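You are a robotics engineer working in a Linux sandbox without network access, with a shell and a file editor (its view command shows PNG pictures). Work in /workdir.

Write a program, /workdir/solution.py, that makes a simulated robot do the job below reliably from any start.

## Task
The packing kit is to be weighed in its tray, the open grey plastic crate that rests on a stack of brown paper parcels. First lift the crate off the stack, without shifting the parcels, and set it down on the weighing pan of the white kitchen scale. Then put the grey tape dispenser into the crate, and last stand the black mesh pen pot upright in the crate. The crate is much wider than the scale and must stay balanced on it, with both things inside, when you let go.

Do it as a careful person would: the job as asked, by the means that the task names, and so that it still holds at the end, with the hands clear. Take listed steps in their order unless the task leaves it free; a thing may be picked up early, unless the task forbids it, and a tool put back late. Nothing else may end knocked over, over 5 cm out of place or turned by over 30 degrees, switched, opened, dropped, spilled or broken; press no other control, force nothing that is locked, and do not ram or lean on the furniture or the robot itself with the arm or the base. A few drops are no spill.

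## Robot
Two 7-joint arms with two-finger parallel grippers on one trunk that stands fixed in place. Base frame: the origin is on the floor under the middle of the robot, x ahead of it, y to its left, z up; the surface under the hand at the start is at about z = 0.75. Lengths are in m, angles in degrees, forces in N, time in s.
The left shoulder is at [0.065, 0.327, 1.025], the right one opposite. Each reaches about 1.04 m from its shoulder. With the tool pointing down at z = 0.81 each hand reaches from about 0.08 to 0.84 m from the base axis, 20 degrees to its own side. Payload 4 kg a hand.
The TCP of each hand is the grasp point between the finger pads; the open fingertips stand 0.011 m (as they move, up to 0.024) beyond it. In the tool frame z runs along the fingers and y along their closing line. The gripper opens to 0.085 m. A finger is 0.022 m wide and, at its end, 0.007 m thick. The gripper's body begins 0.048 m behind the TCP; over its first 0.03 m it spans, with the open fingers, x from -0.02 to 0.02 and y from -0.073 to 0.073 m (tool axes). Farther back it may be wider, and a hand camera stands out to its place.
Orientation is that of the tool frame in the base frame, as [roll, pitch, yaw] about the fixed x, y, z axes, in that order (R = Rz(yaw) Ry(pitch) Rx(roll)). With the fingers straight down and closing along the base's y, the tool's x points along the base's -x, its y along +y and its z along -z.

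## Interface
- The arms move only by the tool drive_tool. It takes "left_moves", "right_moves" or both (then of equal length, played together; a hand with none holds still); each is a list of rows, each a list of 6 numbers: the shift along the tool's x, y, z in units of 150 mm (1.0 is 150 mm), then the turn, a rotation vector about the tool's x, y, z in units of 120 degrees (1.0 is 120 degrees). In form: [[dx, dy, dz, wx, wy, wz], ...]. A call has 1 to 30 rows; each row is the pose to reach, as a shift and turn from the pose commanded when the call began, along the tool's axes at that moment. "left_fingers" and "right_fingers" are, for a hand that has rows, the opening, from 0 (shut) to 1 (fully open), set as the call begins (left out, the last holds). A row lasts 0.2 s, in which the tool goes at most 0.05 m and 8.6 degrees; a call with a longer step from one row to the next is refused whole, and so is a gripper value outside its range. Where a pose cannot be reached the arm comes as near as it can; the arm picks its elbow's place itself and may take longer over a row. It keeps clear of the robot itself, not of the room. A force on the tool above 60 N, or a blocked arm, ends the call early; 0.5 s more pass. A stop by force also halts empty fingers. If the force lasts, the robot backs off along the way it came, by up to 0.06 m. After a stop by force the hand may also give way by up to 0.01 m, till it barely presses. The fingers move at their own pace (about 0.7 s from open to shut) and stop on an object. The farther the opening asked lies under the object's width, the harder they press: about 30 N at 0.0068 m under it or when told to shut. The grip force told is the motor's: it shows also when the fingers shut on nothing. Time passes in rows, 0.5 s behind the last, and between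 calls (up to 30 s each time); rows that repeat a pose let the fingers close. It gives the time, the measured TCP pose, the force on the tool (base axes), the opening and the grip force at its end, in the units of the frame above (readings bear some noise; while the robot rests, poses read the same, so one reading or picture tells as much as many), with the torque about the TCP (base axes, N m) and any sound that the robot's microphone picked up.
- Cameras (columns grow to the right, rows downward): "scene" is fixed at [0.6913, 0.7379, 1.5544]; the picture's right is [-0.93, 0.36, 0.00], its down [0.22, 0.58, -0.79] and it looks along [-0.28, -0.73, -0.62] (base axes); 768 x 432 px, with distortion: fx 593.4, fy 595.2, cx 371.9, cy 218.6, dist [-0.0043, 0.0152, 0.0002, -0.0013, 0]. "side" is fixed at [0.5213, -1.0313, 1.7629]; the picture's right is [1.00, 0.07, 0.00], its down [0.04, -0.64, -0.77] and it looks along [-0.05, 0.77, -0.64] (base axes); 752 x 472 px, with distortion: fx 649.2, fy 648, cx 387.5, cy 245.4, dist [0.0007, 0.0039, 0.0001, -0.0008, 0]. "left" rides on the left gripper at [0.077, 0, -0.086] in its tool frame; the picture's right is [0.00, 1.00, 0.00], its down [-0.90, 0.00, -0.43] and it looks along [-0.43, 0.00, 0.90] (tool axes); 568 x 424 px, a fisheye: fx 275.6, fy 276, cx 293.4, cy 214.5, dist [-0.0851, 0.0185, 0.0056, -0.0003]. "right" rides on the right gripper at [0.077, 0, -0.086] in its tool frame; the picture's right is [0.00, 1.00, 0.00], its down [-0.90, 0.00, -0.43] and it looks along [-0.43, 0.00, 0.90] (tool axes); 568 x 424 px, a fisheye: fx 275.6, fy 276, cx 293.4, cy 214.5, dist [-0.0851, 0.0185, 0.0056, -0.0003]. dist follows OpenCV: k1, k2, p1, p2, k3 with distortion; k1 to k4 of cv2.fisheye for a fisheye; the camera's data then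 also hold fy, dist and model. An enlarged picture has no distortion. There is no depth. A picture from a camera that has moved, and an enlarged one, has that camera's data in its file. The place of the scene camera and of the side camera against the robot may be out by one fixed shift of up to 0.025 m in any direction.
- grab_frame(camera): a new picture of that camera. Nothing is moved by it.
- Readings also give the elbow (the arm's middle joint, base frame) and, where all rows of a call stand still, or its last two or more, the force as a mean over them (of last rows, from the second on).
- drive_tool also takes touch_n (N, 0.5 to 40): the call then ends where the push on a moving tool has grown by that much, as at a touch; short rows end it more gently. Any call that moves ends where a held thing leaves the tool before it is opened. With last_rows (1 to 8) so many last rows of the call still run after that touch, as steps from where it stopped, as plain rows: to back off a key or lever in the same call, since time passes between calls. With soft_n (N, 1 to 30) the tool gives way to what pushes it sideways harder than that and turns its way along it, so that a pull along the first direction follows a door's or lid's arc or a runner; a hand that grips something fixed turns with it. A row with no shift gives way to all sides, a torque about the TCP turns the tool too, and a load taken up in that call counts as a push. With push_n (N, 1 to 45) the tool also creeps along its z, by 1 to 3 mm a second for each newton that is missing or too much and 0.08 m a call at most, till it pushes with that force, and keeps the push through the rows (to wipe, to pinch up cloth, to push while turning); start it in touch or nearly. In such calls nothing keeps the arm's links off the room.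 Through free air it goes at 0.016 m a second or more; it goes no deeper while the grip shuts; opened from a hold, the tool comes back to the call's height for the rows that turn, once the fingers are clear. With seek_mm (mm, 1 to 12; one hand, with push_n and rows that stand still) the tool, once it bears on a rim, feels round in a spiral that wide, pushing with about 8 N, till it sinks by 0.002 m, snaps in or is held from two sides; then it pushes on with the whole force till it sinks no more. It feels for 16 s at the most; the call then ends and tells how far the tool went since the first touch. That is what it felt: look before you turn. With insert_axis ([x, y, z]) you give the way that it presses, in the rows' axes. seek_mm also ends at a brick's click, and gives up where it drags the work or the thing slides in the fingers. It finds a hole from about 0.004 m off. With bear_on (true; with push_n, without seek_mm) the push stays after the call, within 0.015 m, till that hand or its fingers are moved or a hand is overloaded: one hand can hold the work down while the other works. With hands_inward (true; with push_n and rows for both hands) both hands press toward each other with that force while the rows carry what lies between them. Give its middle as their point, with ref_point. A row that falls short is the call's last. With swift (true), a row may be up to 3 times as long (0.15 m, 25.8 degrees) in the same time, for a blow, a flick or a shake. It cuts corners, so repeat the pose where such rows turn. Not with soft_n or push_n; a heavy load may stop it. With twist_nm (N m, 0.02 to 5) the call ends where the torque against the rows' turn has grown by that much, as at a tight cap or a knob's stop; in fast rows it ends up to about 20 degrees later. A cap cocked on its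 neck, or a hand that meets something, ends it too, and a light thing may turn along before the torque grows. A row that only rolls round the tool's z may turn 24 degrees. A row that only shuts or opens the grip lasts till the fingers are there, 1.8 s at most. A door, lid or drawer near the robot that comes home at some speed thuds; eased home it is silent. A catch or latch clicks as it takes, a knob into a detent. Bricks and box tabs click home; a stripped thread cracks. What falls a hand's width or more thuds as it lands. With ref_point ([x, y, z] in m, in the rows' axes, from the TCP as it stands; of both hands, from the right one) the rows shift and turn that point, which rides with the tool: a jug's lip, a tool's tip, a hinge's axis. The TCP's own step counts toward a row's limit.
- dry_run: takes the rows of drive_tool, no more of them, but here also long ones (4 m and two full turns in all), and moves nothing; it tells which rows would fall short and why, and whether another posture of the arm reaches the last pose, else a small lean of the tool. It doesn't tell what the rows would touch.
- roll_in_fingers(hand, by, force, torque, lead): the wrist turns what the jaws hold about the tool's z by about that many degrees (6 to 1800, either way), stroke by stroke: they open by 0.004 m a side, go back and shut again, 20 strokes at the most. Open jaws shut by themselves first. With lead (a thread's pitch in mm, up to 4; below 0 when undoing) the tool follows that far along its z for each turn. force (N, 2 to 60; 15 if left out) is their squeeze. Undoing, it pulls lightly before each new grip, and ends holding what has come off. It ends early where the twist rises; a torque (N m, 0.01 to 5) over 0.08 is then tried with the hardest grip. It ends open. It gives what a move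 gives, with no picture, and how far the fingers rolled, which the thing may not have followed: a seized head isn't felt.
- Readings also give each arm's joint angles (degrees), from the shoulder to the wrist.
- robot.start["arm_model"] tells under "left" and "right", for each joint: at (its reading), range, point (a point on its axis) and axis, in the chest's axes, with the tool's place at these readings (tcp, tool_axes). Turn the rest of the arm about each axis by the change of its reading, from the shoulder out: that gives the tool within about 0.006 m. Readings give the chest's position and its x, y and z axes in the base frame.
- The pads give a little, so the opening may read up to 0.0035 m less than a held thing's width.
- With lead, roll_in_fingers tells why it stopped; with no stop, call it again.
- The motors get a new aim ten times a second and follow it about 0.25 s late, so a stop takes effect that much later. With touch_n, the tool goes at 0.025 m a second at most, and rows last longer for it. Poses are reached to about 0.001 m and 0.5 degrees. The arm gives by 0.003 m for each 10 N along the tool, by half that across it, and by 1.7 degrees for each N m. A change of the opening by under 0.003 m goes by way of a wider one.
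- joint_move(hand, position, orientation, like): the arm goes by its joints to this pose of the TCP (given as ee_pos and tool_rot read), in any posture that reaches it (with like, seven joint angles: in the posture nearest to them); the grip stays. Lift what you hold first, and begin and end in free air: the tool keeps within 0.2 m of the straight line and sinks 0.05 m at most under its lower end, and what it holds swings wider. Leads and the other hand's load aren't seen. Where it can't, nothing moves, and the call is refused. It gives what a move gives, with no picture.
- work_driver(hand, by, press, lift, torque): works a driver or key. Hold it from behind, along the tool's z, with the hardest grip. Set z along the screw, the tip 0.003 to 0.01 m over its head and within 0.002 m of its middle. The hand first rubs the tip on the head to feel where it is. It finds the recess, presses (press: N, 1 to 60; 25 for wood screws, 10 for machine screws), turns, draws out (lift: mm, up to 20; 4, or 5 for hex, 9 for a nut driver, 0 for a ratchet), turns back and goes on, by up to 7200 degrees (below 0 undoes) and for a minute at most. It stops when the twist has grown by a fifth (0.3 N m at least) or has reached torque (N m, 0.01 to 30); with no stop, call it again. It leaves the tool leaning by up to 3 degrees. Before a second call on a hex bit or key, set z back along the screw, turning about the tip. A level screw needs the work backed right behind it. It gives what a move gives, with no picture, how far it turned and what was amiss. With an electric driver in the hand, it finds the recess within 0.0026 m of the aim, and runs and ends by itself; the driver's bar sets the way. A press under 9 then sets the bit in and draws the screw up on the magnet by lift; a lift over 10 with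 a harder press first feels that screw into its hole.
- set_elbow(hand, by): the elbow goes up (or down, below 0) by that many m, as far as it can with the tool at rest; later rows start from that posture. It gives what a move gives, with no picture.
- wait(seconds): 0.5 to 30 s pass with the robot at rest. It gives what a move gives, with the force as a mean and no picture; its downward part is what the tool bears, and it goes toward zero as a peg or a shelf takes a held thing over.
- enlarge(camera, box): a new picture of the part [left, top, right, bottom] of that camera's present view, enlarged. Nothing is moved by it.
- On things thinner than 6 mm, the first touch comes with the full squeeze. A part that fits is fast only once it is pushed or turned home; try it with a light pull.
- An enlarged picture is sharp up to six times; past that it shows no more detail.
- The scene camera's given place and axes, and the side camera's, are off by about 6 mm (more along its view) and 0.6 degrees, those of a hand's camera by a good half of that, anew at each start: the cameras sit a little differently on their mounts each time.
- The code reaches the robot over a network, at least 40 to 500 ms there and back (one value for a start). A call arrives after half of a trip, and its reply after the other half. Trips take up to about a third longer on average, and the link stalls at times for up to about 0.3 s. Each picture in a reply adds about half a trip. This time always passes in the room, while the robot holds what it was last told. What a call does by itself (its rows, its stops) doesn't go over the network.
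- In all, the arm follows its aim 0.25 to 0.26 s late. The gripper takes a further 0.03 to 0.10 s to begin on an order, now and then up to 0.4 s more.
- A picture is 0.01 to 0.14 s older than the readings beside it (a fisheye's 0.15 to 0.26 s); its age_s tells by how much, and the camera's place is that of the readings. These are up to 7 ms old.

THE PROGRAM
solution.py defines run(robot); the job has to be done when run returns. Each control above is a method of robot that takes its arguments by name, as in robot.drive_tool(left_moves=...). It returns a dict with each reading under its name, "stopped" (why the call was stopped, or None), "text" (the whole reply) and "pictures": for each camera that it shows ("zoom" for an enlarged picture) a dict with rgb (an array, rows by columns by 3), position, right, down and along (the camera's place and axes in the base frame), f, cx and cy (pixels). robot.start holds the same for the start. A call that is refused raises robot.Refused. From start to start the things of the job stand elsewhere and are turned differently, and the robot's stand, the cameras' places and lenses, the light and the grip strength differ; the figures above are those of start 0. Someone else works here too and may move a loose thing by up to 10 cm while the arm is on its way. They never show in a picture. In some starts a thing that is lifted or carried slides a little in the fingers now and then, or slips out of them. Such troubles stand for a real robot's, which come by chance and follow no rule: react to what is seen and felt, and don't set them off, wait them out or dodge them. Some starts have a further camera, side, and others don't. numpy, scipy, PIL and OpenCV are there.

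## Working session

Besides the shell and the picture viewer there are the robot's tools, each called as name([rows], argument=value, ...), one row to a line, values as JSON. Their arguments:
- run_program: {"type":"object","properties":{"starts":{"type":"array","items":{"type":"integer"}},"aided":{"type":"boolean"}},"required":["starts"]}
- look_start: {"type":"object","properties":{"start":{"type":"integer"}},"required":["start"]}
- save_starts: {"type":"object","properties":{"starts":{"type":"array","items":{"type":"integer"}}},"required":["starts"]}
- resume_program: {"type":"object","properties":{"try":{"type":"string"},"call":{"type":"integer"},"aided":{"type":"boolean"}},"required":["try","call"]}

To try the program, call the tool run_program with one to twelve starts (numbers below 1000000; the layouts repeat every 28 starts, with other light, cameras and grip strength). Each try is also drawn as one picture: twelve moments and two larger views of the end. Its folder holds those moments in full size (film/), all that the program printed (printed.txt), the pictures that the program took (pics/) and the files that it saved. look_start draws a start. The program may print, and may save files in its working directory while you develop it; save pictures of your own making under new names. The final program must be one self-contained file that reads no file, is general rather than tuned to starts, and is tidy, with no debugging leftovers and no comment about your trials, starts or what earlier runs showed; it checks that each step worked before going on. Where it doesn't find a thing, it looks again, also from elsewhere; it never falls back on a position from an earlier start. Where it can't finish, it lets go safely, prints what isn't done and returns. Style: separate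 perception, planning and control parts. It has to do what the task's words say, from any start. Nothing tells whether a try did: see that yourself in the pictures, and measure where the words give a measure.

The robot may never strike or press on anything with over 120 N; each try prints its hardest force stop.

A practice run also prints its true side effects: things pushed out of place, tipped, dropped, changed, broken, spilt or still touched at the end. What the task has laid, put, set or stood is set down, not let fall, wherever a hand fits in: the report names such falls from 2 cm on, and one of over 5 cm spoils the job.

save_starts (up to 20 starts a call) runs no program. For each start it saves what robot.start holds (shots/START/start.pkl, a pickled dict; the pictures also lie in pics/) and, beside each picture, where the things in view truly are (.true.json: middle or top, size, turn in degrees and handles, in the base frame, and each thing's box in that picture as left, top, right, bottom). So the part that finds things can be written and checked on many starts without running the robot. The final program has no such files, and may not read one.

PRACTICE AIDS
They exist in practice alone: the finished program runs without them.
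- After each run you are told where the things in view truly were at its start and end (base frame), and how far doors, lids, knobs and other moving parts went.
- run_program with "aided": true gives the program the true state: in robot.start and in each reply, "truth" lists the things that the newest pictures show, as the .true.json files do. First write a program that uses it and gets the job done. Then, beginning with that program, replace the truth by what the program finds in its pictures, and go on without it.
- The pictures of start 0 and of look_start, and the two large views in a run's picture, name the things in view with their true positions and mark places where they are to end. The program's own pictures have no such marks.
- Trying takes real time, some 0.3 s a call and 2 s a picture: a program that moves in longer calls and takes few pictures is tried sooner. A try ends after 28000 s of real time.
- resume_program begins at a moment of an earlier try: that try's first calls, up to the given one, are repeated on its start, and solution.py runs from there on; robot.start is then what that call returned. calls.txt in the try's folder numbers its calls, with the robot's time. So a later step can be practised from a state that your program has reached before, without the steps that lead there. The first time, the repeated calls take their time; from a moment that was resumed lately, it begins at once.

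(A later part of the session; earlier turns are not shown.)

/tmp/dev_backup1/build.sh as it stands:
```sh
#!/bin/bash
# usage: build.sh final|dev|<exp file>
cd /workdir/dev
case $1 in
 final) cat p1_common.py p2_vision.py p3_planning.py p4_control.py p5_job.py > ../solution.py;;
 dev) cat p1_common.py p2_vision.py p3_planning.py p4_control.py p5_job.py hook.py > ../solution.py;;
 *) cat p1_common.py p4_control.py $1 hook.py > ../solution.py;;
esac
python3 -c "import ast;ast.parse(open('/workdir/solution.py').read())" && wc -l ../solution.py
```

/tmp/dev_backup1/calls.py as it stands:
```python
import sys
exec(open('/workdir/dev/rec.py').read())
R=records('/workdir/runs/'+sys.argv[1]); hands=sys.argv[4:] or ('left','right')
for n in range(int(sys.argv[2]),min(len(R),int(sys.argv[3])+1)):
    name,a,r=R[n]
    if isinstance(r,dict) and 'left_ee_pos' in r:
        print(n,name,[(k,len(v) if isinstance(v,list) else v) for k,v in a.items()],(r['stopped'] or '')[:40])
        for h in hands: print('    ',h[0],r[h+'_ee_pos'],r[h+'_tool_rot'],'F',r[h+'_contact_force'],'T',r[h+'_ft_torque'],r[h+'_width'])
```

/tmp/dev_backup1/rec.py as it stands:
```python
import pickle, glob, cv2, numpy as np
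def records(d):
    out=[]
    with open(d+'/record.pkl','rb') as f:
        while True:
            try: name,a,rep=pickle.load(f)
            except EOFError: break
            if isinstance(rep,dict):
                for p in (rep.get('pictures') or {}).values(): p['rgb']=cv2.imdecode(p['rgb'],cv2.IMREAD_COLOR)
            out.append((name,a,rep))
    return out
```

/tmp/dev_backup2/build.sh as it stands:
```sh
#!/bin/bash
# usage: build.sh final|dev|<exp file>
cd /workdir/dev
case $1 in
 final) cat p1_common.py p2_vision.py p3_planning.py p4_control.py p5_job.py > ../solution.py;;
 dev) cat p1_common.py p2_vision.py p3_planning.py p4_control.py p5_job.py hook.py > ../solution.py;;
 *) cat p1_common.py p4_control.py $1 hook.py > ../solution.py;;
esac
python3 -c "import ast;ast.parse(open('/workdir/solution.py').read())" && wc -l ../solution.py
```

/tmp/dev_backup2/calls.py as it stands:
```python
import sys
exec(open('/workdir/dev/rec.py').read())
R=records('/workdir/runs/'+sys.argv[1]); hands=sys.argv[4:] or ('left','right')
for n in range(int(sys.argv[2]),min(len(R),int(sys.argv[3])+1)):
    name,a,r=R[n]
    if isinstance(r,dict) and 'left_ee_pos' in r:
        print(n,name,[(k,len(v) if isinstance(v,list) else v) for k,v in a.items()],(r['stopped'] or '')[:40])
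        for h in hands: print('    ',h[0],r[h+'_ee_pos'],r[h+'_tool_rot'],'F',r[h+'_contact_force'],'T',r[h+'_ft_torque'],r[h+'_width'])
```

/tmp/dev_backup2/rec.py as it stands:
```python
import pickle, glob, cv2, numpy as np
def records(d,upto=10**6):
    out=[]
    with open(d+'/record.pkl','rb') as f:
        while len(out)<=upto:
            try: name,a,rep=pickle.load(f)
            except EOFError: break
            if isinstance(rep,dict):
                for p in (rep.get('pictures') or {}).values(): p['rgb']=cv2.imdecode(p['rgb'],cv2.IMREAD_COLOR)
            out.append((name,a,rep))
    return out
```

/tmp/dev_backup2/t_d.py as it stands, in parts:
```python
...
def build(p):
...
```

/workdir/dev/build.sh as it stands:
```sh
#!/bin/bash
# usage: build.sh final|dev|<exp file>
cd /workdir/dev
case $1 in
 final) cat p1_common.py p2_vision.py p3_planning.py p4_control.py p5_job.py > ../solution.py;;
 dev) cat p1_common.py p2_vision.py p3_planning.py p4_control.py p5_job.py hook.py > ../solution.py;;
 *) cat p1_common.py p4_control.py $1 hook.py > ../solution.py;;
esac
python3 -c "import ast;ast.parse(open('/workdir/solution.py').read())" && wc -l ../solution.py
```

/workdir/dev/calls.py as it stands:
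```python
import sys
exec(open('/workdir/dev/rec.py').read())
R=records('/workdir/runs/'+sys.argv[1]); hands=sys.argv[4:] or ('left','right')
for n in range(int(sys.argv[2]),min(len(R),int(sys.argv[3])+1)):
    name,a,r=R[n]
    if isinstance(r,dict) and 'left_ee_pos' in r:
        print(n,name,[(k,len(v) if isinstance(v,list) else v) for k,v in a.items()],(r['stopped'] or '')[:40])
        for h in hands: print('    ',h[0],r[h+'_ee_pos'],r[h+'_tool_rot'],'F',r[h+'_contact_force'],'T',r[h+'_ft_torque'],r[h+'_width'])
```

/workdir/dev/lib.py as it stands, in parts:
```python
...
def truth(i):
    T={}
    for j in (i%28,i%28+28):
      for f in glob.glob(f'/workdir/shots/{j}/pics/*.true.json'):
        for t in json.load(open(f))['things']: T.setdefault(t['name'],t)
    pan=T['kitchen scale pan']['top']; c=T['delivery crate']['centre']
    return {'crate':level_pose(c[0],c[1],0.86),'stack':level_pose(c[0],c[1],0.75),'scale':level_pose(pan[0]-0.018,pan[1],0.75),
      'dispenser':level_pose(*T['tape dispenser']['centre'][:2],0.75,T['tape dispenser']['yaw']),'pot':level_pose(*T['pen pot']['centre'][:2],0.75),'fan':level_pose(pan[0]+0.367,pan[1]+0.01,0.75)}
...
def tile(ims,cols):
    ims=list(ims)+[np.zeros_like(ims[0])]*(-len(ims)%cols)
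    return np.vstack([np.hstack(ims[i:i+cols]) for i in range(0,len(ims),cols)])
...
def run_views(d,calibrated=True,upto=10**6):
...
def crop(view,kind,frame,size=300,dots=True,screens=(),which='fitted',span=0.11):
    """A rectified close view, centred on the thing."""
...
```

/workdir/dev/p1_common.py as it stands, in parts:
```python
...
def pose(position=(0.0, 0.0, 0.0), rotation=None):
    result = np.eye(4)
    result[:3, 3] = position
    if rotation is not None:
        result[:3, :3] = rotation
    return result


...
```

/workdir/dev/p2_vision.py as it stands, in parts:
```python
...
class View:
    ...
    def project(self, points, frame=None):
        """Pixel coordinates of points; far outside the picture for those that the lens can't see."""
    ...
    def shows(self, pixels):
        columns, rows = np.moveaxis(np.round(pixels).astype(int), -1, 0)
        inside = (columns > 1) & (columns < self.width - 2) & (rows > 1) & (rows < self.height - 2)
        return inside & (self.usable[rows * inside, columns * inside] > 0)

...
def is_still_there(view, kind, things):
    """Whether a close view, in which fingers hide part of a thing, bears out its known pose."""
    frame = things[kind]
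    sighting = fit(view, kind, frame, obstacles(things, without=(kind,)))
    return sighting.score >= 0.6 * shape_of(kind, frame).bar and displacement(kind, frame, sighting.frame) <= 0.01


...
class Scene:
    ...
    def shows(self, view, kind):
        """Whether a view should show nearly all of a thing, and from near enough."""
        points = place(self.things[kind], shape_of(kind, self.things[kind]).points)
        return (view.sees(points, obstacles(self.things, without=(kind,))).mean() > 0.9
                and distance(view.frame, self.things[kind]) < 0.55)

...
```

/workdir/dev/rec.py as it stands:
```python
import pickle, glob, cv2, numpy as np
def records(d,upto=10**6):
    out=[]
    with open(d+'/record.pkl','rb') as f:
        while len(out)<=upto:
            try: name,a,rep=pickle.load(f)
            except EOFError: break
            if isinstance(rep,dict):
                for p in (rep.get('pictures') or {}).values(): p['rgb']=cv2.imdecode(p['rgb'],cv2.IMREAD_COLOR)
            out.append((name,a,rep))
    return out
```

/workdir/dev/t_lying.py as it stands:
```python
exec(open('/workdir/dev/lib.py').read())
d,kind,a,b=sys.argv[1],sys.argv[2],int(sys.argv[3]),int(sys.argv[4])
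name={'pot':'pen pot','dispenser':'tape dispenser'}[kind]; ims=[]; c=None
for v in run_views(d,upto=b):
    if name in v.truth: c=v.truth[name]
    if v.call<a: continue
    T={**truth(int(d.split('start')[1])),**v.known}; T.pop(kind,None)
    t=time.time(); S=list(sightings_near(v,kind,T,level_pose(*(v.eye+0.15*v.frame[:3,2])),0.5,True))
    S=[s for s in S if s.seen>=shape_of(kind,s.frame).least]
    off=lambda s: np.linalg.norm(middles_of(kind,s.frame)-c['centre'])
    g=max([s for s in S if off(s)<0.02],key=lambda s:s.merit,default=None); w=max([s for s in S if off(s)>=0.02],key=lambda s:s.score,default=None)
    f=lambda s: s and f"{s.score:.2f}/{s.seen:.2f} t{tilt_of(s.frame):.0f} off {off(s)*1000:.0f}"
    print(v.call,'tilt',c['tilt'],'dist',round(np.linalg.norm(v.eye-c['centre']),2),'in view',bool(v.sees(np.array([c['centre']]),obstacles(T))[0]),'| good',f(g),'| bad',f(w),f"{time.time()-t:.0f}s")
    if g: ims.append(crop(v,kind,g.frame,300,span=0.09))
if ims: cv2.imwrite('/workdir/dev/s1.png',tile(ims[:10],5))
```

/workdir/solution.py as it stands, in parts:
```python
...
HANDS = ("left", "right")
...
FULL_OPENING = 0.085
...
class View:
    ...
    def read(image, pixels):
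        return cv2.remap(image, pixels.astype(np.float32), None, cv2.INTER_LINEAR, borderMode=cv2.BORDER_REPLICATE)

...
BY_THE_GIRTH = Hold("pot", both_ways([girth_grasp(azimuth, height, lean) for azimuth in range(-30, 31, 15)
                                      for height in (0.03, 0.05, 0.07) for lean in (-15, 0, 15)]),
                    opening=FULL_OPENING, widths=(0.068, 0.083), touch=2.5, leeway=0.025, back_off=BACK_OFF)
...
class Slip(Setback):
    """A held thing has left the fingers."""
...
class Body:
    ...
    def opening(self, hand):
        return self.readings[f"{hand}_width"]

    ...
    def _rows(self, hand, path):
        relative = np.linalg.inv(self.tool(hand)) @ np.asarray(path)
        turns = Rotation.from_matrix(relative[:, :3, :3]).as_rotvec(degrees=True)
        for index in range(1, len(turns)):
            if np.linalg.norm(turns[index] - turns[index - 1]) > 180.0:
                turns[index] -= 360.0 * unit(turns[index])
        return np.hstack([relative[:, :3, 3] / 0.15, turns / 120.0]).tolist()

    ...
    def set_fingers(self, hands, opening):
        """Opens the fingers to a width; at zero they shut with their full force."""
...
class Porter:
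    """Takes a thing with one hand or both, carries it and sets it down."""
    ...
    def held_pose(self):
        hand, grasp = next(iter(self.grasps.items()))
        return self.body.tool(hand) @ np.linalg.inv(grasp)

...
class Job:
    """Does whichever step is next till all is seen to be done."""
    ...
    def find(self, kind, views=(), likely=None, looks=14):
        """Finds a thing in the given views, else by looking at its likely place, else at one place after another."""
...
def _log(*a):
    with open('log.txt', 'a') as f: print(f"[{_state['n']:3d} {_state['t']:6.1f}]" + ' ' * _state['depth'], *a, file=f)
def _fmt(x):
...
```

```bash
cd /workdir; cat > dev/sab.py <<'E'
# ---- development only: lets things fall on purpose, to practise the recovery ----
_DROPS = __DROPS__
Job.REPEATS_ALLOWED = 3
Job.find.__closure__  # traced
_rng = [None]
_carry = Porter.carry
def _sab_carry(self, frames, touch=None):
    import inspect as _i
    kind = self.hold.kind; callers = [f.function for f in _i.stack()[1:4]]
    if _rng[0] is None: _rng[0] = np.random.default_rng(int(abs(self.body.robot.start['right_ee_pos'][0]) * 1e4) + _DROPS.get('seed', 0))
    rng = _rng[0]
    if kind == 'crate': due = 'bring_crate' in callers and len(frames) > 4 and rng.random() < 0.45
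    else: due = 'bring_thing' in callers and self.hold is not BY_THE_GIRTH and frames[:, 2, 3].max() > 0.87
    if not (due and _DROPS.get(kind, 0) > 0): return _carry(self, frames, touch)
    _DROPS[kind] -= 1
    frames = np.asarray(frames); k = max(1, int(rng.uniform(0.2, 0.98) * (len(frames) - 3)))
    hands = list(self.grasps) if kind != 'crate' or _DROPS.get('both') else [HANDS[rng.integers(2)]]
    _carry(self, frames[:k]); _log('SABOTAGE', kind, hands, k, len(frames), _fmt(frames[k]))
    a = {f'{h}_moves': self.body._rows(h, frames[k:k + 3] @ g) for h, g in self.grasps.items()}
    a.update({f'{h}_fingers': min(1.0, (self.body.opening(h) + (0.016 if kind == 'crate' else 0.008)) / FULL_OPENING) for h in hands})
    self.body.readings = self.body.robot.drive_tool(**a)
    self.body.readings = self.body.robot.wait(seconds=1.0)
    self.body.set_fingers(hands, 0.0)
    self.scene.things[kind] = self.held_pose()
    raise Slip('SABOTAGE slip %d' % _DROPS[kind])
Porter.carry = _sab_carry
E
cat > dev/sab.sh <<'E'
#!/bin/bash
# usage: sab.sh "dict(pot=2,dispenser=1,crate=0,seed=0)"
cd /workdir/dev; ./build.sh dev >/dev/null; sed "s/__DROPS__/$1/" sab.py >> ../solution.py; sed -i 's/looks=14/looks=5/' ../solution.py; python3 -c "import ast;ast.parse(open('/workdir/solution.py').read())"; echo built
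E
chmod +x dev/sab.sh; dev/build.sh dev
```

```text
1920 ../solution.py
```

run_program(starts=[9,18], aided=true)

```text
start 9: the program ran to its end; ended at 396 s after 168 calls; force stops 0; side effects: none; picture: runs/013_start9/film.png
truly, at the start (base frame, m): delivery crate middle [0.46, 0.3, 0.92], turned -90.0 degrees; kitchen scale pan top [0.508, -0.1, 0.768], turned -90.0 degrees; tape dispenser middle [0.41, -0.52, 0.786], turned -98.0 degrees; crate top [0.46, 0.3, 0.872], turned -90.0 degrees; pen pot middle [0.685, 0.053, 0.799], turned -145.0 degrees; wrapped pack of box blanks middle [0.46, 0.3, 0.832], turned -90.0 degrees; kitchen scale tare button middle [0.404, -0.155, 0.769], slid to -0.0 (shut 0.0, open 0.002); kitchen scale middle [0.49, -0.1, 0.759], turned -90.0 degrees; wrapped pack of box blanks middle [0.46, 0.3, 0.777], turned -90.0 degrees
truly, at the end (base frame, m): delivery crate middle [0.562, -0.104, 0.828], turned -80.0 degrees; kitchen scale pan top [0.508, -0.1, 0.768], turned -90.0 degrees; tape dispenser middle [0.523, -0.141, 0.816], turned -105.0 degrees; crate top [0.562, -0.104, 0.78], turned -80.0 degrees; pen pot middle [0.532, -0.002, 0.829], turned -66.0 degrees; wrapped pack of box blanks middle [0.46, 0.3, 0.832], turned -90.0 degrees
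truly, parts that move: kitchen scale tare button slides from 0 (shut) to 2 (open) mm: -0 at the start, -0 to -0 on the way, -0 at the end; desk fan vanes turns from 0 (shut) to 180 (open) degrees: -0 at the start, -0 to -0 on the way, -0 at the end; desk fan speed dial turns from 0 (shut) to 120 (open) degrees: 0 at the start, 0 to 0 on the way, 0 at the end; top green box blank tuck flap turns from 90 (shut) to 0 (open) degrees: -0.1 at the start, -0.1 to -0.1 on the way, -0.1 at the end; top green box blank left dust flap turns from 90 (shut) to 0 (open) degrees: 0 at the start, 0 to 0 on the way, 0 at the end; top green box blank left back hook flap turns from 90 (shut) to 0 (open) degrees: -0 at the start, -0 to -0 on the way, -0 at the end; green box blank left back hook flap turns from 90 (shut) to 0 (open) degrees: -0 at the start, -0 to -0 on the way, -0 at the end; green box blank left back hook flap turns from 90 (shut) to 0 (open) degrees: -0 at the start, -0 to -0 on the way, -0 at the end
The pot is set aside first.
Setback: the pot has moved.
The pot is set aside first.
Setback: the held thing slipped out of the fingers.
The pot is set aside first.
Setback: the held thing slipped out of the fingers.
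Setback: the held thing slipped out of the fingers.
Done: the kit stands in its crate on the scale.

start 18: the program ran to its end; ended at 306 s after 115 calls; force stops 0; side effects: none; picture: runs/013_start18/film.png
truly, at the start (base frame, m): delivery crate middle [0.41, 0.35, 0.92], turned -90.0 degrees; kitchen scale pan top [0.458, -0.05, 0.768], turned -90.0 degrees; tape dispenser middle [0.379, -0.359, 0.786], turned 134.0 degrees; crate top [0.41, 0.35, 0.872], turned -90.0 degrees; pen pot middle [0.621, 0.181, 0.799], turned -14.0 degrees; kitchen scale middle [0.44, -0.05, 0.759], turned -90.0 degrees; kitchen scale tare button middle [0.354, -0.105, 0.769], slid to -0.0 (shut 0.0, open 0.002); desk fan vanes middle [0.793, -0.04, 1.015], turned to -0.0 degrees (shut 0.0, open 180.0); wrapped pack of box blanks middle [0.41, 0.35, 0.832], turned -90.0 degrees; wrapped pack of box blanks middle [0.41, 0.35, 0.777], turned -90.0 degrees; order card middle [0.55, -0.3, 0.75], turned -88.0 degrees; desk fan speed dial middle [0.765, -0.04, 0.797], turned to 0.0 degrees (shut 0.0, open 120.0); desk fan middle [0.835, -0.04, 0.949], turned -90.0 degrees
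truly, at the end (base frame, m): delivery crate middle [0.51, -0.049, 0.828], turned -81.0 degrees; kitchen scale pan top [0.458, -0.05, 0.768], turned -90.0 degrees; tape dispenser middle [0.472, -0.087, 0.816], turned 135.0 degrees; crate top [0.51, -0.049, 0.78], turned -81.0 degrees; pen pot middle [0.501, 0.026, 0.829], turned 26.0 degrees; wrapped pack of box blanks middle [0.41, 0.35, 0.832], turned -90.0 degrees; sponge middle [0.58, -0.67, 0.766]; marker pen middle [0.58, -0.57, 0.759], turned -2.0 degrees; wrapped pack of box blanks middle [0.41, 0.35, 0.777], turned -90.0 degrees; ink pad middle [0.549, -0.455, 0.757], turned -90.0 degrees
truly, parts that move: kitchen scale tare button slides from 0 (shut) to 2 (open) mm: -0 at the start, -0 to -0 on the way, -0 at the end; desk fan vanes turns from 0 (shut) to 180 (open) degrees: -0 at the start, -0 to -0 on the way, -0 at the end; desk fan speed dial turns from 0 (shut) to 120 (open) degrees: 0 at the start, 0 to 0 on the way, 0 at the end; top green box blank tuck flap turns from 90 (shut) to 0 (open) degrees: -0.1 at the start, -0.1 to -0.1 on the way, -0.1 at the end; green box blank tuck flap turns from 90 (shut) to 0 (open) degrees: 0 at the start, 0 to 0 on the way, 0 at the end; top green box blank left dust flap turns from 90 (shut) to 0 (open) degrees: 0 at the start, 0 to 0 on the way, 0 at the end; top green box blank lid turns from 90 (shut) to 0 (open) degrees: 0 at the start, 0 to 0 on the way, 0 at the end; top green box blank right dust flap turns from 90 (shut) to 0 (open) degrees: -0 at the start, -0 to -0 on the way, -0 at the end
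The pot is set aside first.
Setback: the pot has moved.
The pot is set aside first.
Done: the kit stands in its crate on the scale.
```

```bash
cd /workdir; cat > dev/brief.sh <<'E'
#!/bin/bash
# usage: brief.sh RUN [from [to]]  -- the main events of a run
grep -E "TRUE (pen|tape|deliv)|RAISED|set_down|take |SABOT|spot .*True|retake|heard|fall short|REFUSED|Error|is_still_there.*False" /workdir/runs/$1/log.txt | awk -v a=${2:-0} -v b=${3:-99999} '{n=substr($0,2,3)+0; if(n>=a && n<=b){ if($0~/RAISED/){k=$0; sub(/.*RAISED/,"",k); if(k==last) next; last=k} else last=""; print}}' | sed -E 's/ +/ /g; s/([0-9]\.[0-9]{3})[0-9]/\1/g; s/the commanded pose is now th//' | cut -c1-150
E
chmod +x dev/brief.sh; dev/brief.sh 013_start9; dev/brief.sh 013_start18 0 30; grep -A3 "set_aside pot" runs/013_start18/log.txt | head -3;  grep "track\|recognise" runs/013_start18/log.txt | grep pot | head -9 | cut -c1-180
```

```text
[ 0 0.0] TRUE delivery crate [0.46, 0.3, 0.92] -90.0 0
[ 0 0.0] TRUE tape dispenser [0.41, -0.52, 0.786] -98.0 0
[ 0 0.0] TRUE pen pot [0.685, 0.053, 0.799] -145.0 0
[ 0 0.0] spot crate -> True 2.2s
[ 0 0.0] spot scale -> True 1.1s
[ 6 13.1] spot stack -> True 
[ 6 13.1] spot fan -> True 1.4s
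[ 6 13.1] spot dispenser -> True 12.9s
[ 6 13.1] spot pot -> True 5.6s
[ 12 46.4] take pot
[ 15 56.9] TRUE pen pot [0.73, 0.133, 0.799] -142.0 0
[ 15 56.9] confirm <view left 15> pot RAISED Setback('the pot has moved')
[ 20 64.2] take pot
[ 27 82.9] set_down (0.895,0.150,0.750 y60.0 t0.0)
[ 28 85.7] bring_thing RAISED Slip('the held thing slipped out of the fingers')
[ 34 95.4] TRUE pen pot [0.728, 0.118, 0.799] -141.0 0
[ 34 95.4] spot pot -> True 3.5s
[ 38 101.5] take pot
[ 45 122.5] set_down (0.865,0.135,0.750 y-60.0 t0.0)
[ 52 139.6] TRUE pen pot [0.875, 0.121, 0.799] 135.0 0
[ 53 139.6] take crate
[ 62 160.8] set_down (0.562,-0.099,0.768 y10.0 t0.0)
[ 64 163.2] TRUE delivery crate [0.461, 0.304, 0.939] -90.0 3
[ 66 167.0] TRUE delivery crate [0.511, 0.096, 0.953] -84.0 1
[ 68 170.1] TRUE delivery crate [0.559, -0.102, 0.953] -80.0 2
[ 90 206.7] TRUE delivery crate [0.561, -0.105, 0.828] -80.0 0
[ 94 210.3] take dispenser
[100 226.6] set_down (0.523,-0.139,0.780 y-90.0 t0.0)
[101 230.9] ! stopped in row 18 (right hand): the held thing left the tool;  ['heard: thud']
[101 230.9] bring_thing RAISED Slip('the held thing slipped out of the fingers')
[107 239.5] TRUE tape dispenser [0.414, -0.518, 0.786] -99.0 0
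[107 239.5] spot dispenser -> True 7.0s
[108 239.5] take dispenser
[114 259.6] set_down (0.523,-0.139,0.780 y-105.0 t0.0)
[124 284.6] TRUE delivery crate [0.562, -0.104, 0.828] -80.0 0
[124 284.6] TRUE tape dispenser [0.523, -0.141, 0.816] -105.0 0
[127 293.4] take pot
[134 309.7] set_down (0.543,0.001,0.780 y-90.0 t0.0)
[135 312.0] bring_thing RAISED Slip('the held thing slipped out of the fingers')
[141 321.2] TRUE pen pot [0.853, 0.057, 0.799] 55.0 0
[141 321.2] spot pot -> True 6.4s
[142 321.2] take pot
[149 345.6] set_down (0.529,-0.001,0.780 y180.0 t0.0)
[157 370.9] TRUE pen pot [0.532, -0.002, 0.829] -66.0 0
[ 0 0.0] TRUE delivery crate [0.41, 0.35, 0.92] -90.0 0
[ 0 0.0] TRUE tape dispenser [0.379, -0.359, 0.786] 134.0 0
[ 0 0.0] TRUE pen pot [0.621, 0.181, 0.799] -14.0 0
[ 0 0.0] spot crate -> True 2.3s
[ 0 0.0] spot scale -> True 1.5s
[ 6 14.3] spot stack -> True 
[ 6 14.3] spot fan -> True 1.4s
[ 6 14.3] spot dispenser -> True 11.6s
[ 6 14.3] spot pot -> True 5.3s
[ 12 47.8] take pot
[ 15 60.1] TRUE pen pot [0.623, 0.129, 0.799] -14.0 0
[ 15 60.1] confirm <view left 15> pot RAISED Setback('the pot has moved')
[ 20 67.4] take pot
[ 27 87.8] set_down (0.745,0.150,0.750 y60.0 t0.0)
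[  6   14.3]  set_aside pot (0.5139,-0.0479,0.7680 y10.0 t0.0)
[  6   14.3]   look_at 
[  6   14.3]    rest right
[  6   14.3]    recognise <view left > pot (0.3788,0.2456,1.1208 y0.0 t0.0) 0.5000 False -> None 1.5s
[  6   14.3]    recognise <view right > pot (0.4443,-0.0680,1.0523 y0.0 t0.0) 0.5000 False -> <pot (0.6219,0.1821,0.7500 y-0.0 t0.0) 0.78/0.25> 1.2s
[  6   14.3]    recognise <view right 3> pot (0.4461,-0.0234,1.0539 y0.0 t0.0) 0.5000 False -> <pot (0.6222,0.1825,0.7500 y-0.5 t0.0) 0.78/0.30> 1.2s
[  6   14.3]    recognise <view left 6> pot (0.4090,0.3508,1.0473 y0.0 t0.0) 0.5000 False -> None 1.4s
[ 11   47.8]    track <view left 11> pot -> <pot (0.6205,0.1804,0.7500 y-4.8 t0.0) 0.73/0.36> 
[ 11   47.8]    recognise <view left 11> pot (0.6222,0.1825,0.7500 y-0.5 t0.0) 0.1300 -> <pot (0.6205,0.1803,0.7500 y-0.8 t0.0) 0.73/0.36> 
[ 15   60.1]      track <view left 15> pot -> None 
[ 15   60.1]      recognise <view left 15> pot (0.6205,0.1804,0.7500 y-4.8 t0.0) 0.1300 -> <pot (0.6232,0.1284,0.7500 y-5.4 t0.0) 0.72/0.36> 
[ 19   67.4]    track <view left 19> pot -> <pot (0.6233,0.1284,0.7500 y-9.1 t0.0) 0.72/0.36> 
```

```bash
cd /workdir; dev/sab.sh "dict(pot=2,dispenser=2,crate=0,seed=0)"
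```

```text
built
```

run_program(starts=[3,6,10,17], aided=true)

```text
start 3: the program ran to its end; ended at 365 s after 117 calls; force stops 0; side effects: tape dispenser tipped; tape dispenser was dropped, not set down; tape dispenser was let fall 17 cm into its place; picture: runs/014_start3/film.png
truly, at the start (base frame, m): delivery crate middle [0.46, 0.35, 0.92], turned -90.0 degrees; kitchen scale pan top [0.508, -0.05, 0.768], turned -90.0 degrees; tape dispenser middle [0.504, -0.406, 0.786], turned 90.0 degrees; crate top [0.46, 0.35, 0.872], turned -90.0 degrees; pen pot middle [0.9, 0.179, 0.799], turned -75.0 degrees; wrapped pack of box blanks middle [0.46, 0.35, 0.832], turned -90.0 degrees; kitchen scale tare button middle [0.404, -0.105, 0.769], slid to -0.0 (shut 0.0, open 0.002); kitchen scale middle [0.49, -0.05, 0.759], turned -90.0 degrees; wrapped pack of box blanks middle [0.46, 0.35, 0.777], turned -90.0 degrees; desk fan vanes middle [0.843, -0.04, 1.015], turned to -0.0 degrees (shut 0.0, open 180.0); top green box blank tuck flap middle [0.648, 0.413, 0.758], turned to -0.1 degrees (shut 90.0, open 0.0); green box blank tuck flap middle [0.645, 0.419, 0.754], turned to 0.0 degrees (shut 90.0, open 0.0); order card middle [0.6, -0.3, 0.75], turned -88.0 degrees; top green box blank left dust flap middle [0.72, 0.325, 0.758], turned to 0.0 degrees (shut 90.0, open 0.0); top green box blank lid middle [0.718, 0.414, 0.758], turned to 0.0 degrees (shut 90.0, open 0.0)
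truly, at the end (base frame, m): delivery crate middle [0.559, -0.05, 0.828], turned -81.0 degrees; kitchen scale pan top [0.508, -0.05, 0.768], turned -90.0 degrees; tape dispenser middle [0.575, -0.413, 0.779], turned 93.0 degrees; crate top [0.559, -0.05, 0.78], turned -81.0 degrees; pen pot middle [0.9, 0.179, 0.799], turned -75.0 degrees; wrapped pack of box blanks middle [0.46, 0.35, 0.832], turned -90.0 degrees; wrapped pack of box blanks middle [0.46, 0.35, 0.777], turned -90.0 degrees
truly, parts that move: kitchen scale tare button slides from 0 (shut) to 2 (open) mm: -0 at the start, -0 to -0 on the way, -0 at the end; desk fan vanes turns from 0 (shut) to 180 (open) degrees: -0 at the start, -0 to -0 on the way, -0 at the end; top green box blank tuck flap turns from 90 (shut) to 0 (open) degrees: -0.1 at the start, -0.1 to -0.1 on the way, -0.1 at the end; green box blank tuck flap turns from 90 (shut) to 0 (open) degrees: 0 at the start, 0 to 0 on the way, 0 at the end; top green box blank left dust flap turns from 90 (shut) to 0 (open) degrees: 0 at the start, 0 to 0 on the way, 0 at the end; top green box blank lid turns from 90 (shut) to 0 (open) degrees: 0 at the start, 0 to 0 on the way, 0 at the end; green box blank right dust flap turns from 90 (shut) to 0 (open) degrees: -0 at the start, -0 to -0 on the way, -0 at the end; top green box blank right dust flap turns from 90 (shut) to 0 (open) degrees: -0 at the start, -0 to -0 on the way, -0 at the end
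Setback: SABOTAGE slip 1.
Setback: the dispenser isn't seen where it was.
Setback: the dispenser is nowhere to be seen.
Setback: the dispenser has moved.
Setback: the dispenser isn't seen where it was.
Setback: the dispenser has moved.
The dispenser is set aside first.
Setback: the dispenser has moved.
The dispenser is set aside first.
Setback: the dispenser has moved.
Not done: the tape dispenser isn't seen to be set down in the crate; the pen pot isn't seen to be stood upright in the crate.

start 6: the program ran to its end; ended at 563 s after 186 calls; force stops 0; side effects: tape dispenser tipped; picture: runs/014_start6/film.png
truly, at the start (base frame, m): delivery crate middle [0.41, 0.3, 0.92], turned -90.0 degrees; kitchen scale pan top [0.458, -0.1, 0.768], turned -90.0 degrees; tape dispenser middle [0.397, -0.419, 0.786], turned -42.0 degrees; crate top [0.41, 0.3, 0.872], turned -90.0 degrees; pen pot middle [0.622, 0.171, 0.799], turned -18.0 degrees; wrapped pack of box blanks middle [0.41, 0.3, 0.832], turned -90.0 degrees; kitchen scale middle [0.44, -0.1, 0.759], turned -90.0 degrees; kitchen scale tare button middle [0.354, -0.155, 0.769], slid to -0.0 (shut 0.0, open 0.002); desk fan vanes middle [0.793, -0.09, 1.015], turned to -0.0 degrees (shut 0.0, open 180.0); wrapped pack of box blanks middle [0.41, 0.3, 0.777], turned -90.0 degrees; order card middle [0.55, -0.35, 0.75], turned -88.0 degrees
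truly, at the end (base frame, m): delivery crate middle [0.522, -0.09, 0.828], turned -86.0 degrees; kitchen scale pan top [0.458, -0.1, 0.768], turned -90.0 degrees; tape dispenser middle [0.488, -0.179, 0.809], turned -38.0 degrees; crate top [0.522, -0.09, 0.78], turned -86.0 degrees; pen pot middle [0.622, 0.171, 0.799], turned -18.0 degrees; wrapped pack of box blanks middle [0.41, 0.3, 0.832], turned -90.0 degrees; ink pad middle [0.549, -0.505, 0.757], turned -90.0 degrees; marker pen middle [0.58, -0.62, 0.759], turned -2.0 degrees; sponge middle [0.58, -0.72, 0.766]
truly, parts that move: kitchen scale tare button slides from 0 (shut) to 2 (open) mm: -0 at the start, -0 to -0 on the way, -0 at the end; desk fan vanes turns from 0 (shut) to 180 (open) degrees: -0 at the start, -0 to -0 on the way, -0 at the end; desk fan speed dial turns from 0 (shut) to 120 (open) degrees: 0 at the start, 0 to 0 on the way, 0 at the end; top green box blank tuck flap turns from 90 (shut) to 0 (open) degrees: -0.1 at the start, -0.1 to -0.1 on the way, -0.1 at the end; green box blank tuck flap turns from 90 (shut) to 0 (open) degrees: 0 at the start, 0 to 0 on the way, 0 at the end; green box blank tuck flap turns from 90 (shut) to 0 (open) degrees: 0 at the start, 0 to 0 on the way, 0 at the end; green box blank tuck flap turns from 90 (shut) to 0 (open) degrees: 0 at the start, 0 to 0 on the way, 0 at the end; top green box blank right dust flap turns from 90 (shut) to 0 (open) degrees: -0 at the start, -0 to -0 on the way, -0 at the end
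Setback: the held thing slipped out of the fingers.
Setback: the dispenser has moved.
Setback: SABOTAGE slip 0.
Setback: the dispenser is nowhere to be seen.
Setback: the dispenser is nowhere to be seen.
The dispenser is set aside first.
Setback: the dispenser isn't seen where it was.
The dispenser is set aside first.
Setback: the dispenser isn't seen where it was.
Setback: the dispenser is nowhere to be seen.
The dispenser is set aside first.
Setback: the dispenser isn't seen where it was.
Setback: the dispenser isn't seen where it was.
Not done: the tape dispenser isn't seen to be set down in the crate; the pen pot isn't seen to be stood upright in the crate.

start 10: the program ran to its end; ended at 147 s after 59 calls; force stops 0; side effects: tape dispenser was let fall 3 cm into its place; picture: runs/014_start10/film.png
truly, at the start (base frame, m): delivery crate middle [0.41, 0.3, 0.92], turned -90.0 degrees; kitchen scale pan top [0.458, -0.1, 0.768], turned -90.0 degrees; tape dispenser middle [0.33, -0.362, 0.786], turned -71.0 degrees; crate top [0.41, 0.3, 0.872], turned -90.0 degrees; pen pot middle [0.773, 0.137, 0.799], turned 123.0 degrees; kitchen scale middle [0.44, -0.1, 0.759], turned -90.0 degrees; kitchen scale tare button middle [0.354, -0.155, 0.769], slid to -0.0 (shut 0.0, open 0.002); wrapped pack of box blanks middle [0.41, 0.3, 0.832], turned -90.0 degrees; desk fan vanes middle [0.793, -0.09, 1.015], turned to -0.0 degrees (shut 0.0, open 180.0); wrapped pack of box blanks middle [0.41, 0.3, 0.777], turned -90.0 degrees; order card middle [0.55, -0.35, 0.75], turned -88.0 degrees; desk fan speed dial middle [0.765, -0.09, 0.797], turned to 0.0 degrees (shut 0.0, open 120.0)
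truly, at the end (base frame, m): delivery crate middle [0.508, -0.101, 0.828], turned -81.0 degrees; kitchen scale pan top [0.458, -0.1, 0.768], turned -90.0 degrees; tape dispenser middle [0.327, -0.373, 0.786], turned -68.0 degrees; crate top [0.508, -0.101, 0.78], turned -81.0 degrees; pen pot middle [0.773, 0.137, 0.799], turned 123.0 degrees; wrapped pack of box blanks middle [0.41, 0.3, 0.832], turned -90.0 degrees; ink pad middle [0.549, -0.505, 0.757], turned -90.0 degrees; marker pen middle [0.58, -0.62, 0.759], turned -2.0 degrees; sponge middle [0.58, -0.72, 0.766]
truly, parts that move: kitchen scale tare button slides from 0 (shut) to 2 (open) mm: -0 at the start, -0 to -0 on the way, -0 at the end; desk fan vanes turns from 0 (shut) to 180 (open) degrees: -0 at the start, -0 to -0 on the way, -0 at the end; desk fan speed dial turns from 0 (shut) to 120 (open) degrees: 0 at the start, 0 to 0 on the way, 0 at the end; top green box blank tuck flap turns from 90 (shut) to 0 (open) degrees: -0.1 at the start, -0.1 to -0.1 on the way, -0.1 at the end; green box blank tuck flap turns from 90 (shut) to 0 (open) degrees: 0 at the start, 0 to 0 on the way, 0 at the end; green box blank tuck flap turns from 90 (shut) to 0 (open) degrees: -0 at the start, -0 to -0 on the way, -0 at the end; green box blank right dust flap turns from 90 (shut) to 0 (open) degrees: -0 at the start, -0 to -0 on the way, -0 at the end; top green box blank right dust flap turns from 90 (shut) to 0 (open) degrees: -0 at the start, -0 to -0 on the way, -0 at the end
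Setback: the held thing slipped out of the fingers.
Setback: the right hand finds no free way.
Setback: the right hand finds no free way.
Setback: the right hand finds no free way.
Setback: the right hand finds no free way.
Not done: the tape dispenser isn't seen to be set down in the crate; the pen pot isn't seen to be stood upright in the crate.

start 17: the program ran to its end; ended at 496 s after 156 calls; force stops 0; side effects: tape dispenser tipped; tape dispenser was dropped, not set down; tape dispenser was let fall 9 cm into its place; picture: runs/014_start17/film.png
truly, at the start (base frame, m): delivery crate middle [0.46, 0.3, 0.92], turned -90.0 degrees; kitchen scale pan top [0.508, -0.1, 0.768], turned -90.0 degrees; tape dispenser middle [0.453, -0.451, 0.786], turned 178.0 degrees; crate top [0.46, 0.3, 0.872], turned -90.0 degrees; pen pot middle [0.882, 0.148, 0.799], turned -59.0 degrees; wrapped pack of box blanks middle [0.46, 0.3, 0.832], turned -90.0 degrees; wrapped pack of box blanks middle [0.46, 0.3, 0.777], turned -90.0 degrees; kitchen scale tare button middle [0.404, -0.155, 0.769], slid to -0.0 (shut 0.0, open 0.002); kitchen scale middle [0.49, -0.1, 0.759], turned -90.0 degrees; top green box blank tuck flap middle [0.648, 0.363, 0.758], turned to -0.1 degrees (shut 90.0, open 0.0); green box blank tuck flap middle [0.645, 0.369, 0.754], turned to 0.0 degrees (shut 90.0, open 0.0)
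truly, at the end (base frame, m): delivery crate middle [0.561, -0.133, 0.836], turned -79.0 degrees; kitchen scale pan top [0.508, -0.1, 0.768], turned -90.0 degrees; tape dispenser middle [0.522, -0.266, 0.85], turned -154.0 degrees; crate top [0.561, -0.126, 0.788], turned -79.0 degrees; pen pot middle [0.882, 0.148, 0.799], turned -59.0 degrees; wrapped pack of box blanks middle [0.46, 0.3, 0.832], turned -90.0 degrees
truly, parts that move: kitchen scale tare button slides from 0 (shut) to 2 (open) mm: -0 at the start, -0 to -0 on the way, -0 at the end; top green box blank tuck flap turns from 90 (shut) to 0 (open) degrees: -0.1 at the start, -0.1 to -0.1 on the way, -0.1 at the end; green box blank tuck flap turns from 90 (shut) to 0 (open) degrees: 0 at the start, 0 to 0 on the way, 0 at the end; desk fan vanes turns from 0 (shut) to 180 (open) degrees: -0 at the start, -0 to -0 on the way, -0 at the end; desk fan speed dial turns from 0 (shut) to 120 (open) degrees: 0 at the start, 0 to 0 on the way, 0 at the end; green box blank tuck flap turns from 90 (shut) to 0 (open) degrees: 0 at the start, 0 to 0 on the way, 0 at the end; green box blank tuck flap turns from 90 (shut) to 0 (open) degrees: 0 at the start, 0 to 0 on the way, 0 at the end; top green box blank right dust flap turns from 90 (shut) to 0 (open) degrees: -0 at the start, -0 to -0 on the way, -0 at the end
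Setback: SABOTAGE slip 1.
Setback: the dispenser has moved.
Setback: SABOTAGE slip 0.
Setback: the dispenser is nowhere to be seen.
Setback: the dispenser is nowhere to be seen.
Setback: the dispenser is nowhere to be seen.
Setback: the dispenser is nowhere to be seen.
Not done: the tape dispenser isn't seen to be set down in the crate; the pen pot isn't seen to be stood upright in the crate.
```

```bash
cd /workdir; for s in 3 6 10 17; do echo "== $s"; dev/brief.sh 014_start$s 48 135 | grep -v "spot\|deliv.*0\.9\|fall short" | head -24; done; grep "fall short" runs/014_start10/log.txt | head -3 | cut -c1-330; python3 dev/calls.py 014_start10 52 59 right
```

```text
== 3
[ 48 147.8] ! ['heard: thud']
[ 50 151.8] bring_thing RAISED Slip('SABOTAGE slip 1')
[ 56 161.2] TRUE tape dispenser [0.575, -0.413, 0.779] 93.0 90
[ 60 174.1] take dispenser
[ 63 191.3] confirm <view right 63> dispenser RAISED Setback("the dispenser isn't seen where it was")
[ 81 245.9] find RAISED Setback('the dispenser is nowhere to be seen')
[ 90 277.1] take dispenser
[ 92 290.4] confirm <view right 92> dispenser RAISED Setback('the dispenser has moved')
[ 93 290.4] take dispenser
[ 96 303.8] confirm <view right 96> dispenser RAISED Setback("the dispenser isn't seen where it was")
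[106 330.3] take dispenser
[108 341.6] confirm <view right 108> dispenser RAISED Setback('the dispenser has moved')
== 6
[ 48 123.9] bring_thing RAISED Slip('the held thing slipped out of the fingers')
[ 54 133.1] TRUE tape dispenser [0.4, -0.417, 0.786] -41.0 0
[ 55 133.1] take dispenser
[ 58 147.6] confirm <view right 58> dispenser RAISED Setback('the dispenser has moved')
[ 59 147.6] take dispenser
[ 65 161.5] set_down (0.473,-0.137,0.780 y-45.0 t0.0)
[ 66 166.4] SABOTAGE dispenser ['right'] 19 27 (0.443,-0.254,0.915 y-43.0 t0.0)
[ 69 171.3] bring_thing RAISED Slip('SABOTAGE slip 0')
[ 77 182.6] TRUE delivery crate [0.522, -0.09, 0.828] -86.0 0
[ 77 182.6] TRUE tape dispenser [0.488, -0.179, 0.809] -38.0 90
[ 95 248.1] find RAISED Setback('the dispenser is nowhere to be seen')
[135 412.7] confirm <view right 135> dispenser RAISED Setback("the dispenser isn't seen where it was")
== 10
[ 48 118.4] take dispenser
[ 54 135.3] set_down (0.466,-0.136,0.780 y-75.0 t0.0)
[ 55 137.7] bring_thing RAISED Slip('the held thing slipped out of the fingers')
[ 57 142.4] look_at RAISED Stuck('the right hand finds no free way')
== 17
[ 48 134.4] set_down (0.539,-0.136,0.780 y180.0 t0.0)
[ 49 136.9] SABOTAGE dispenser ['right'] 6 29 (0.454,-0.453,0.846 y178.2 t0.0)
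[ 52 142.4] bring_thing RAISED Slip('SABOTAGE slip 1')
[ 58 152.2] TRUE tape dispenser [0.453, -0.454, 0.786] 179.0 0
[ 59 152.2] take dispenser
[ 62 167.1] confirm <view right 62> dispenser RAISED Setback('the dispenser has moved')
[ 63 167.1] take dispenser
[ 70 188.3] set_down (0.539,-0.136,0.780 y180.0 t0.0)
[ 71 194.1] SABOTAGE dispenser ['right'] 23 29 (0.521,-0.205,0.915 y179.8 t0.0)
[ 74 199.7] bring_thing RAISED Slip('SABOTAGE slip 0')
[ 80 209.4] TRUE delivery crate [0.561, -0.133, 0.836] -79.0 8
[ 80 209.4] TRUE tape dispenser [0.522, -0.266, 0.85] -154.0 47
[ 97 269.3] find RAISED Setback('the dispenser is nowhere to be seen')
52 drive_tool [('right_moves', 17), ('touch_n', 5.0)] 
     r [0.3303, -0.3631, 0.7805] [-179.9, 0.2, 109.4] F [-0.7, 0.2, -0.5] T [-0.04, 0.01, 0.04] 0.0852
54 drive_tool [('right_moves', 5), ('right_fingers', 0.0)] 
     r [0.3299, -0.3628, 0.7806] [180.0, -0.2, 109.5] F [-0.2, 4.7, 1.6] T [-0.43, -0.05, -0.03] 0.0581
55 drive_tool [('right_moves', 10)] stopped in row 8 (right hand): the held 
     r [0.3292, -0.3634, 0.8681] [180.0, 0.1, 109.5] F [1.1, -0.7, 0.7] T [0.0, 0.05, 0.02] 0.0
56 drive_tool [('right_moves', 5), ('right_fingers', 0.23529411764705882)] 
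     r [0.3291, -0.3633, 0.8682] [180.0, 0.1, 109.5] F [-0.5, 0.6, 0.7] T [0.02, -0.02, 0.03] 0.0201
57 drive_tool [('right_moves', 9)] 
     r [0.3283, -0.3633, 0.943] [180.0, 0.1, 109.5] F [0.2, -0.3, -0.1] T [0.03, -0.02, 0.03] 0.0201
59 drive_tool [('right_moves', 15)] 
     r [0.3613, -0.6004, 1.1305] [179.7, 0.0, 135.0] F [-0.8, 0.4, 0.3] T [-0.04, 0.01, -0.02] 0.0201
```

```bash
cd /workdir; python3 - <<'E'
exec(open('/workdir/dev/lib.py').read())
ims=[]
for d in ('014_start3','014_start6','014_start17'):
    c=None; n=0
    for v in run_views(d):
        t=v.truth.get('tape dispenser')
        if t and t['tilt']>10 and np.linalg.norm(v.eye-t['centre'])<0.45 and v.shows(v.project(np.array([t['centre']])))[0] and n<5:
            n+=1; im=crop(v,'dispenser',pose(np.array(t['centre'])-0.04*Z),300,dots=False,span=0.1); cv2.putText(im,f"{d[9:]}/{v.call} y{t['yaw']} t{t['tilt']}",(4,14),0,0.5,(0,0,255)); ims.append(im)
    ims+=[np.zeros_like(ims[0])]*(5-n)
cv2.imwrite('/workdir/dev/s1.png',tile(ims,5))
E
```

```text
(no output)
```

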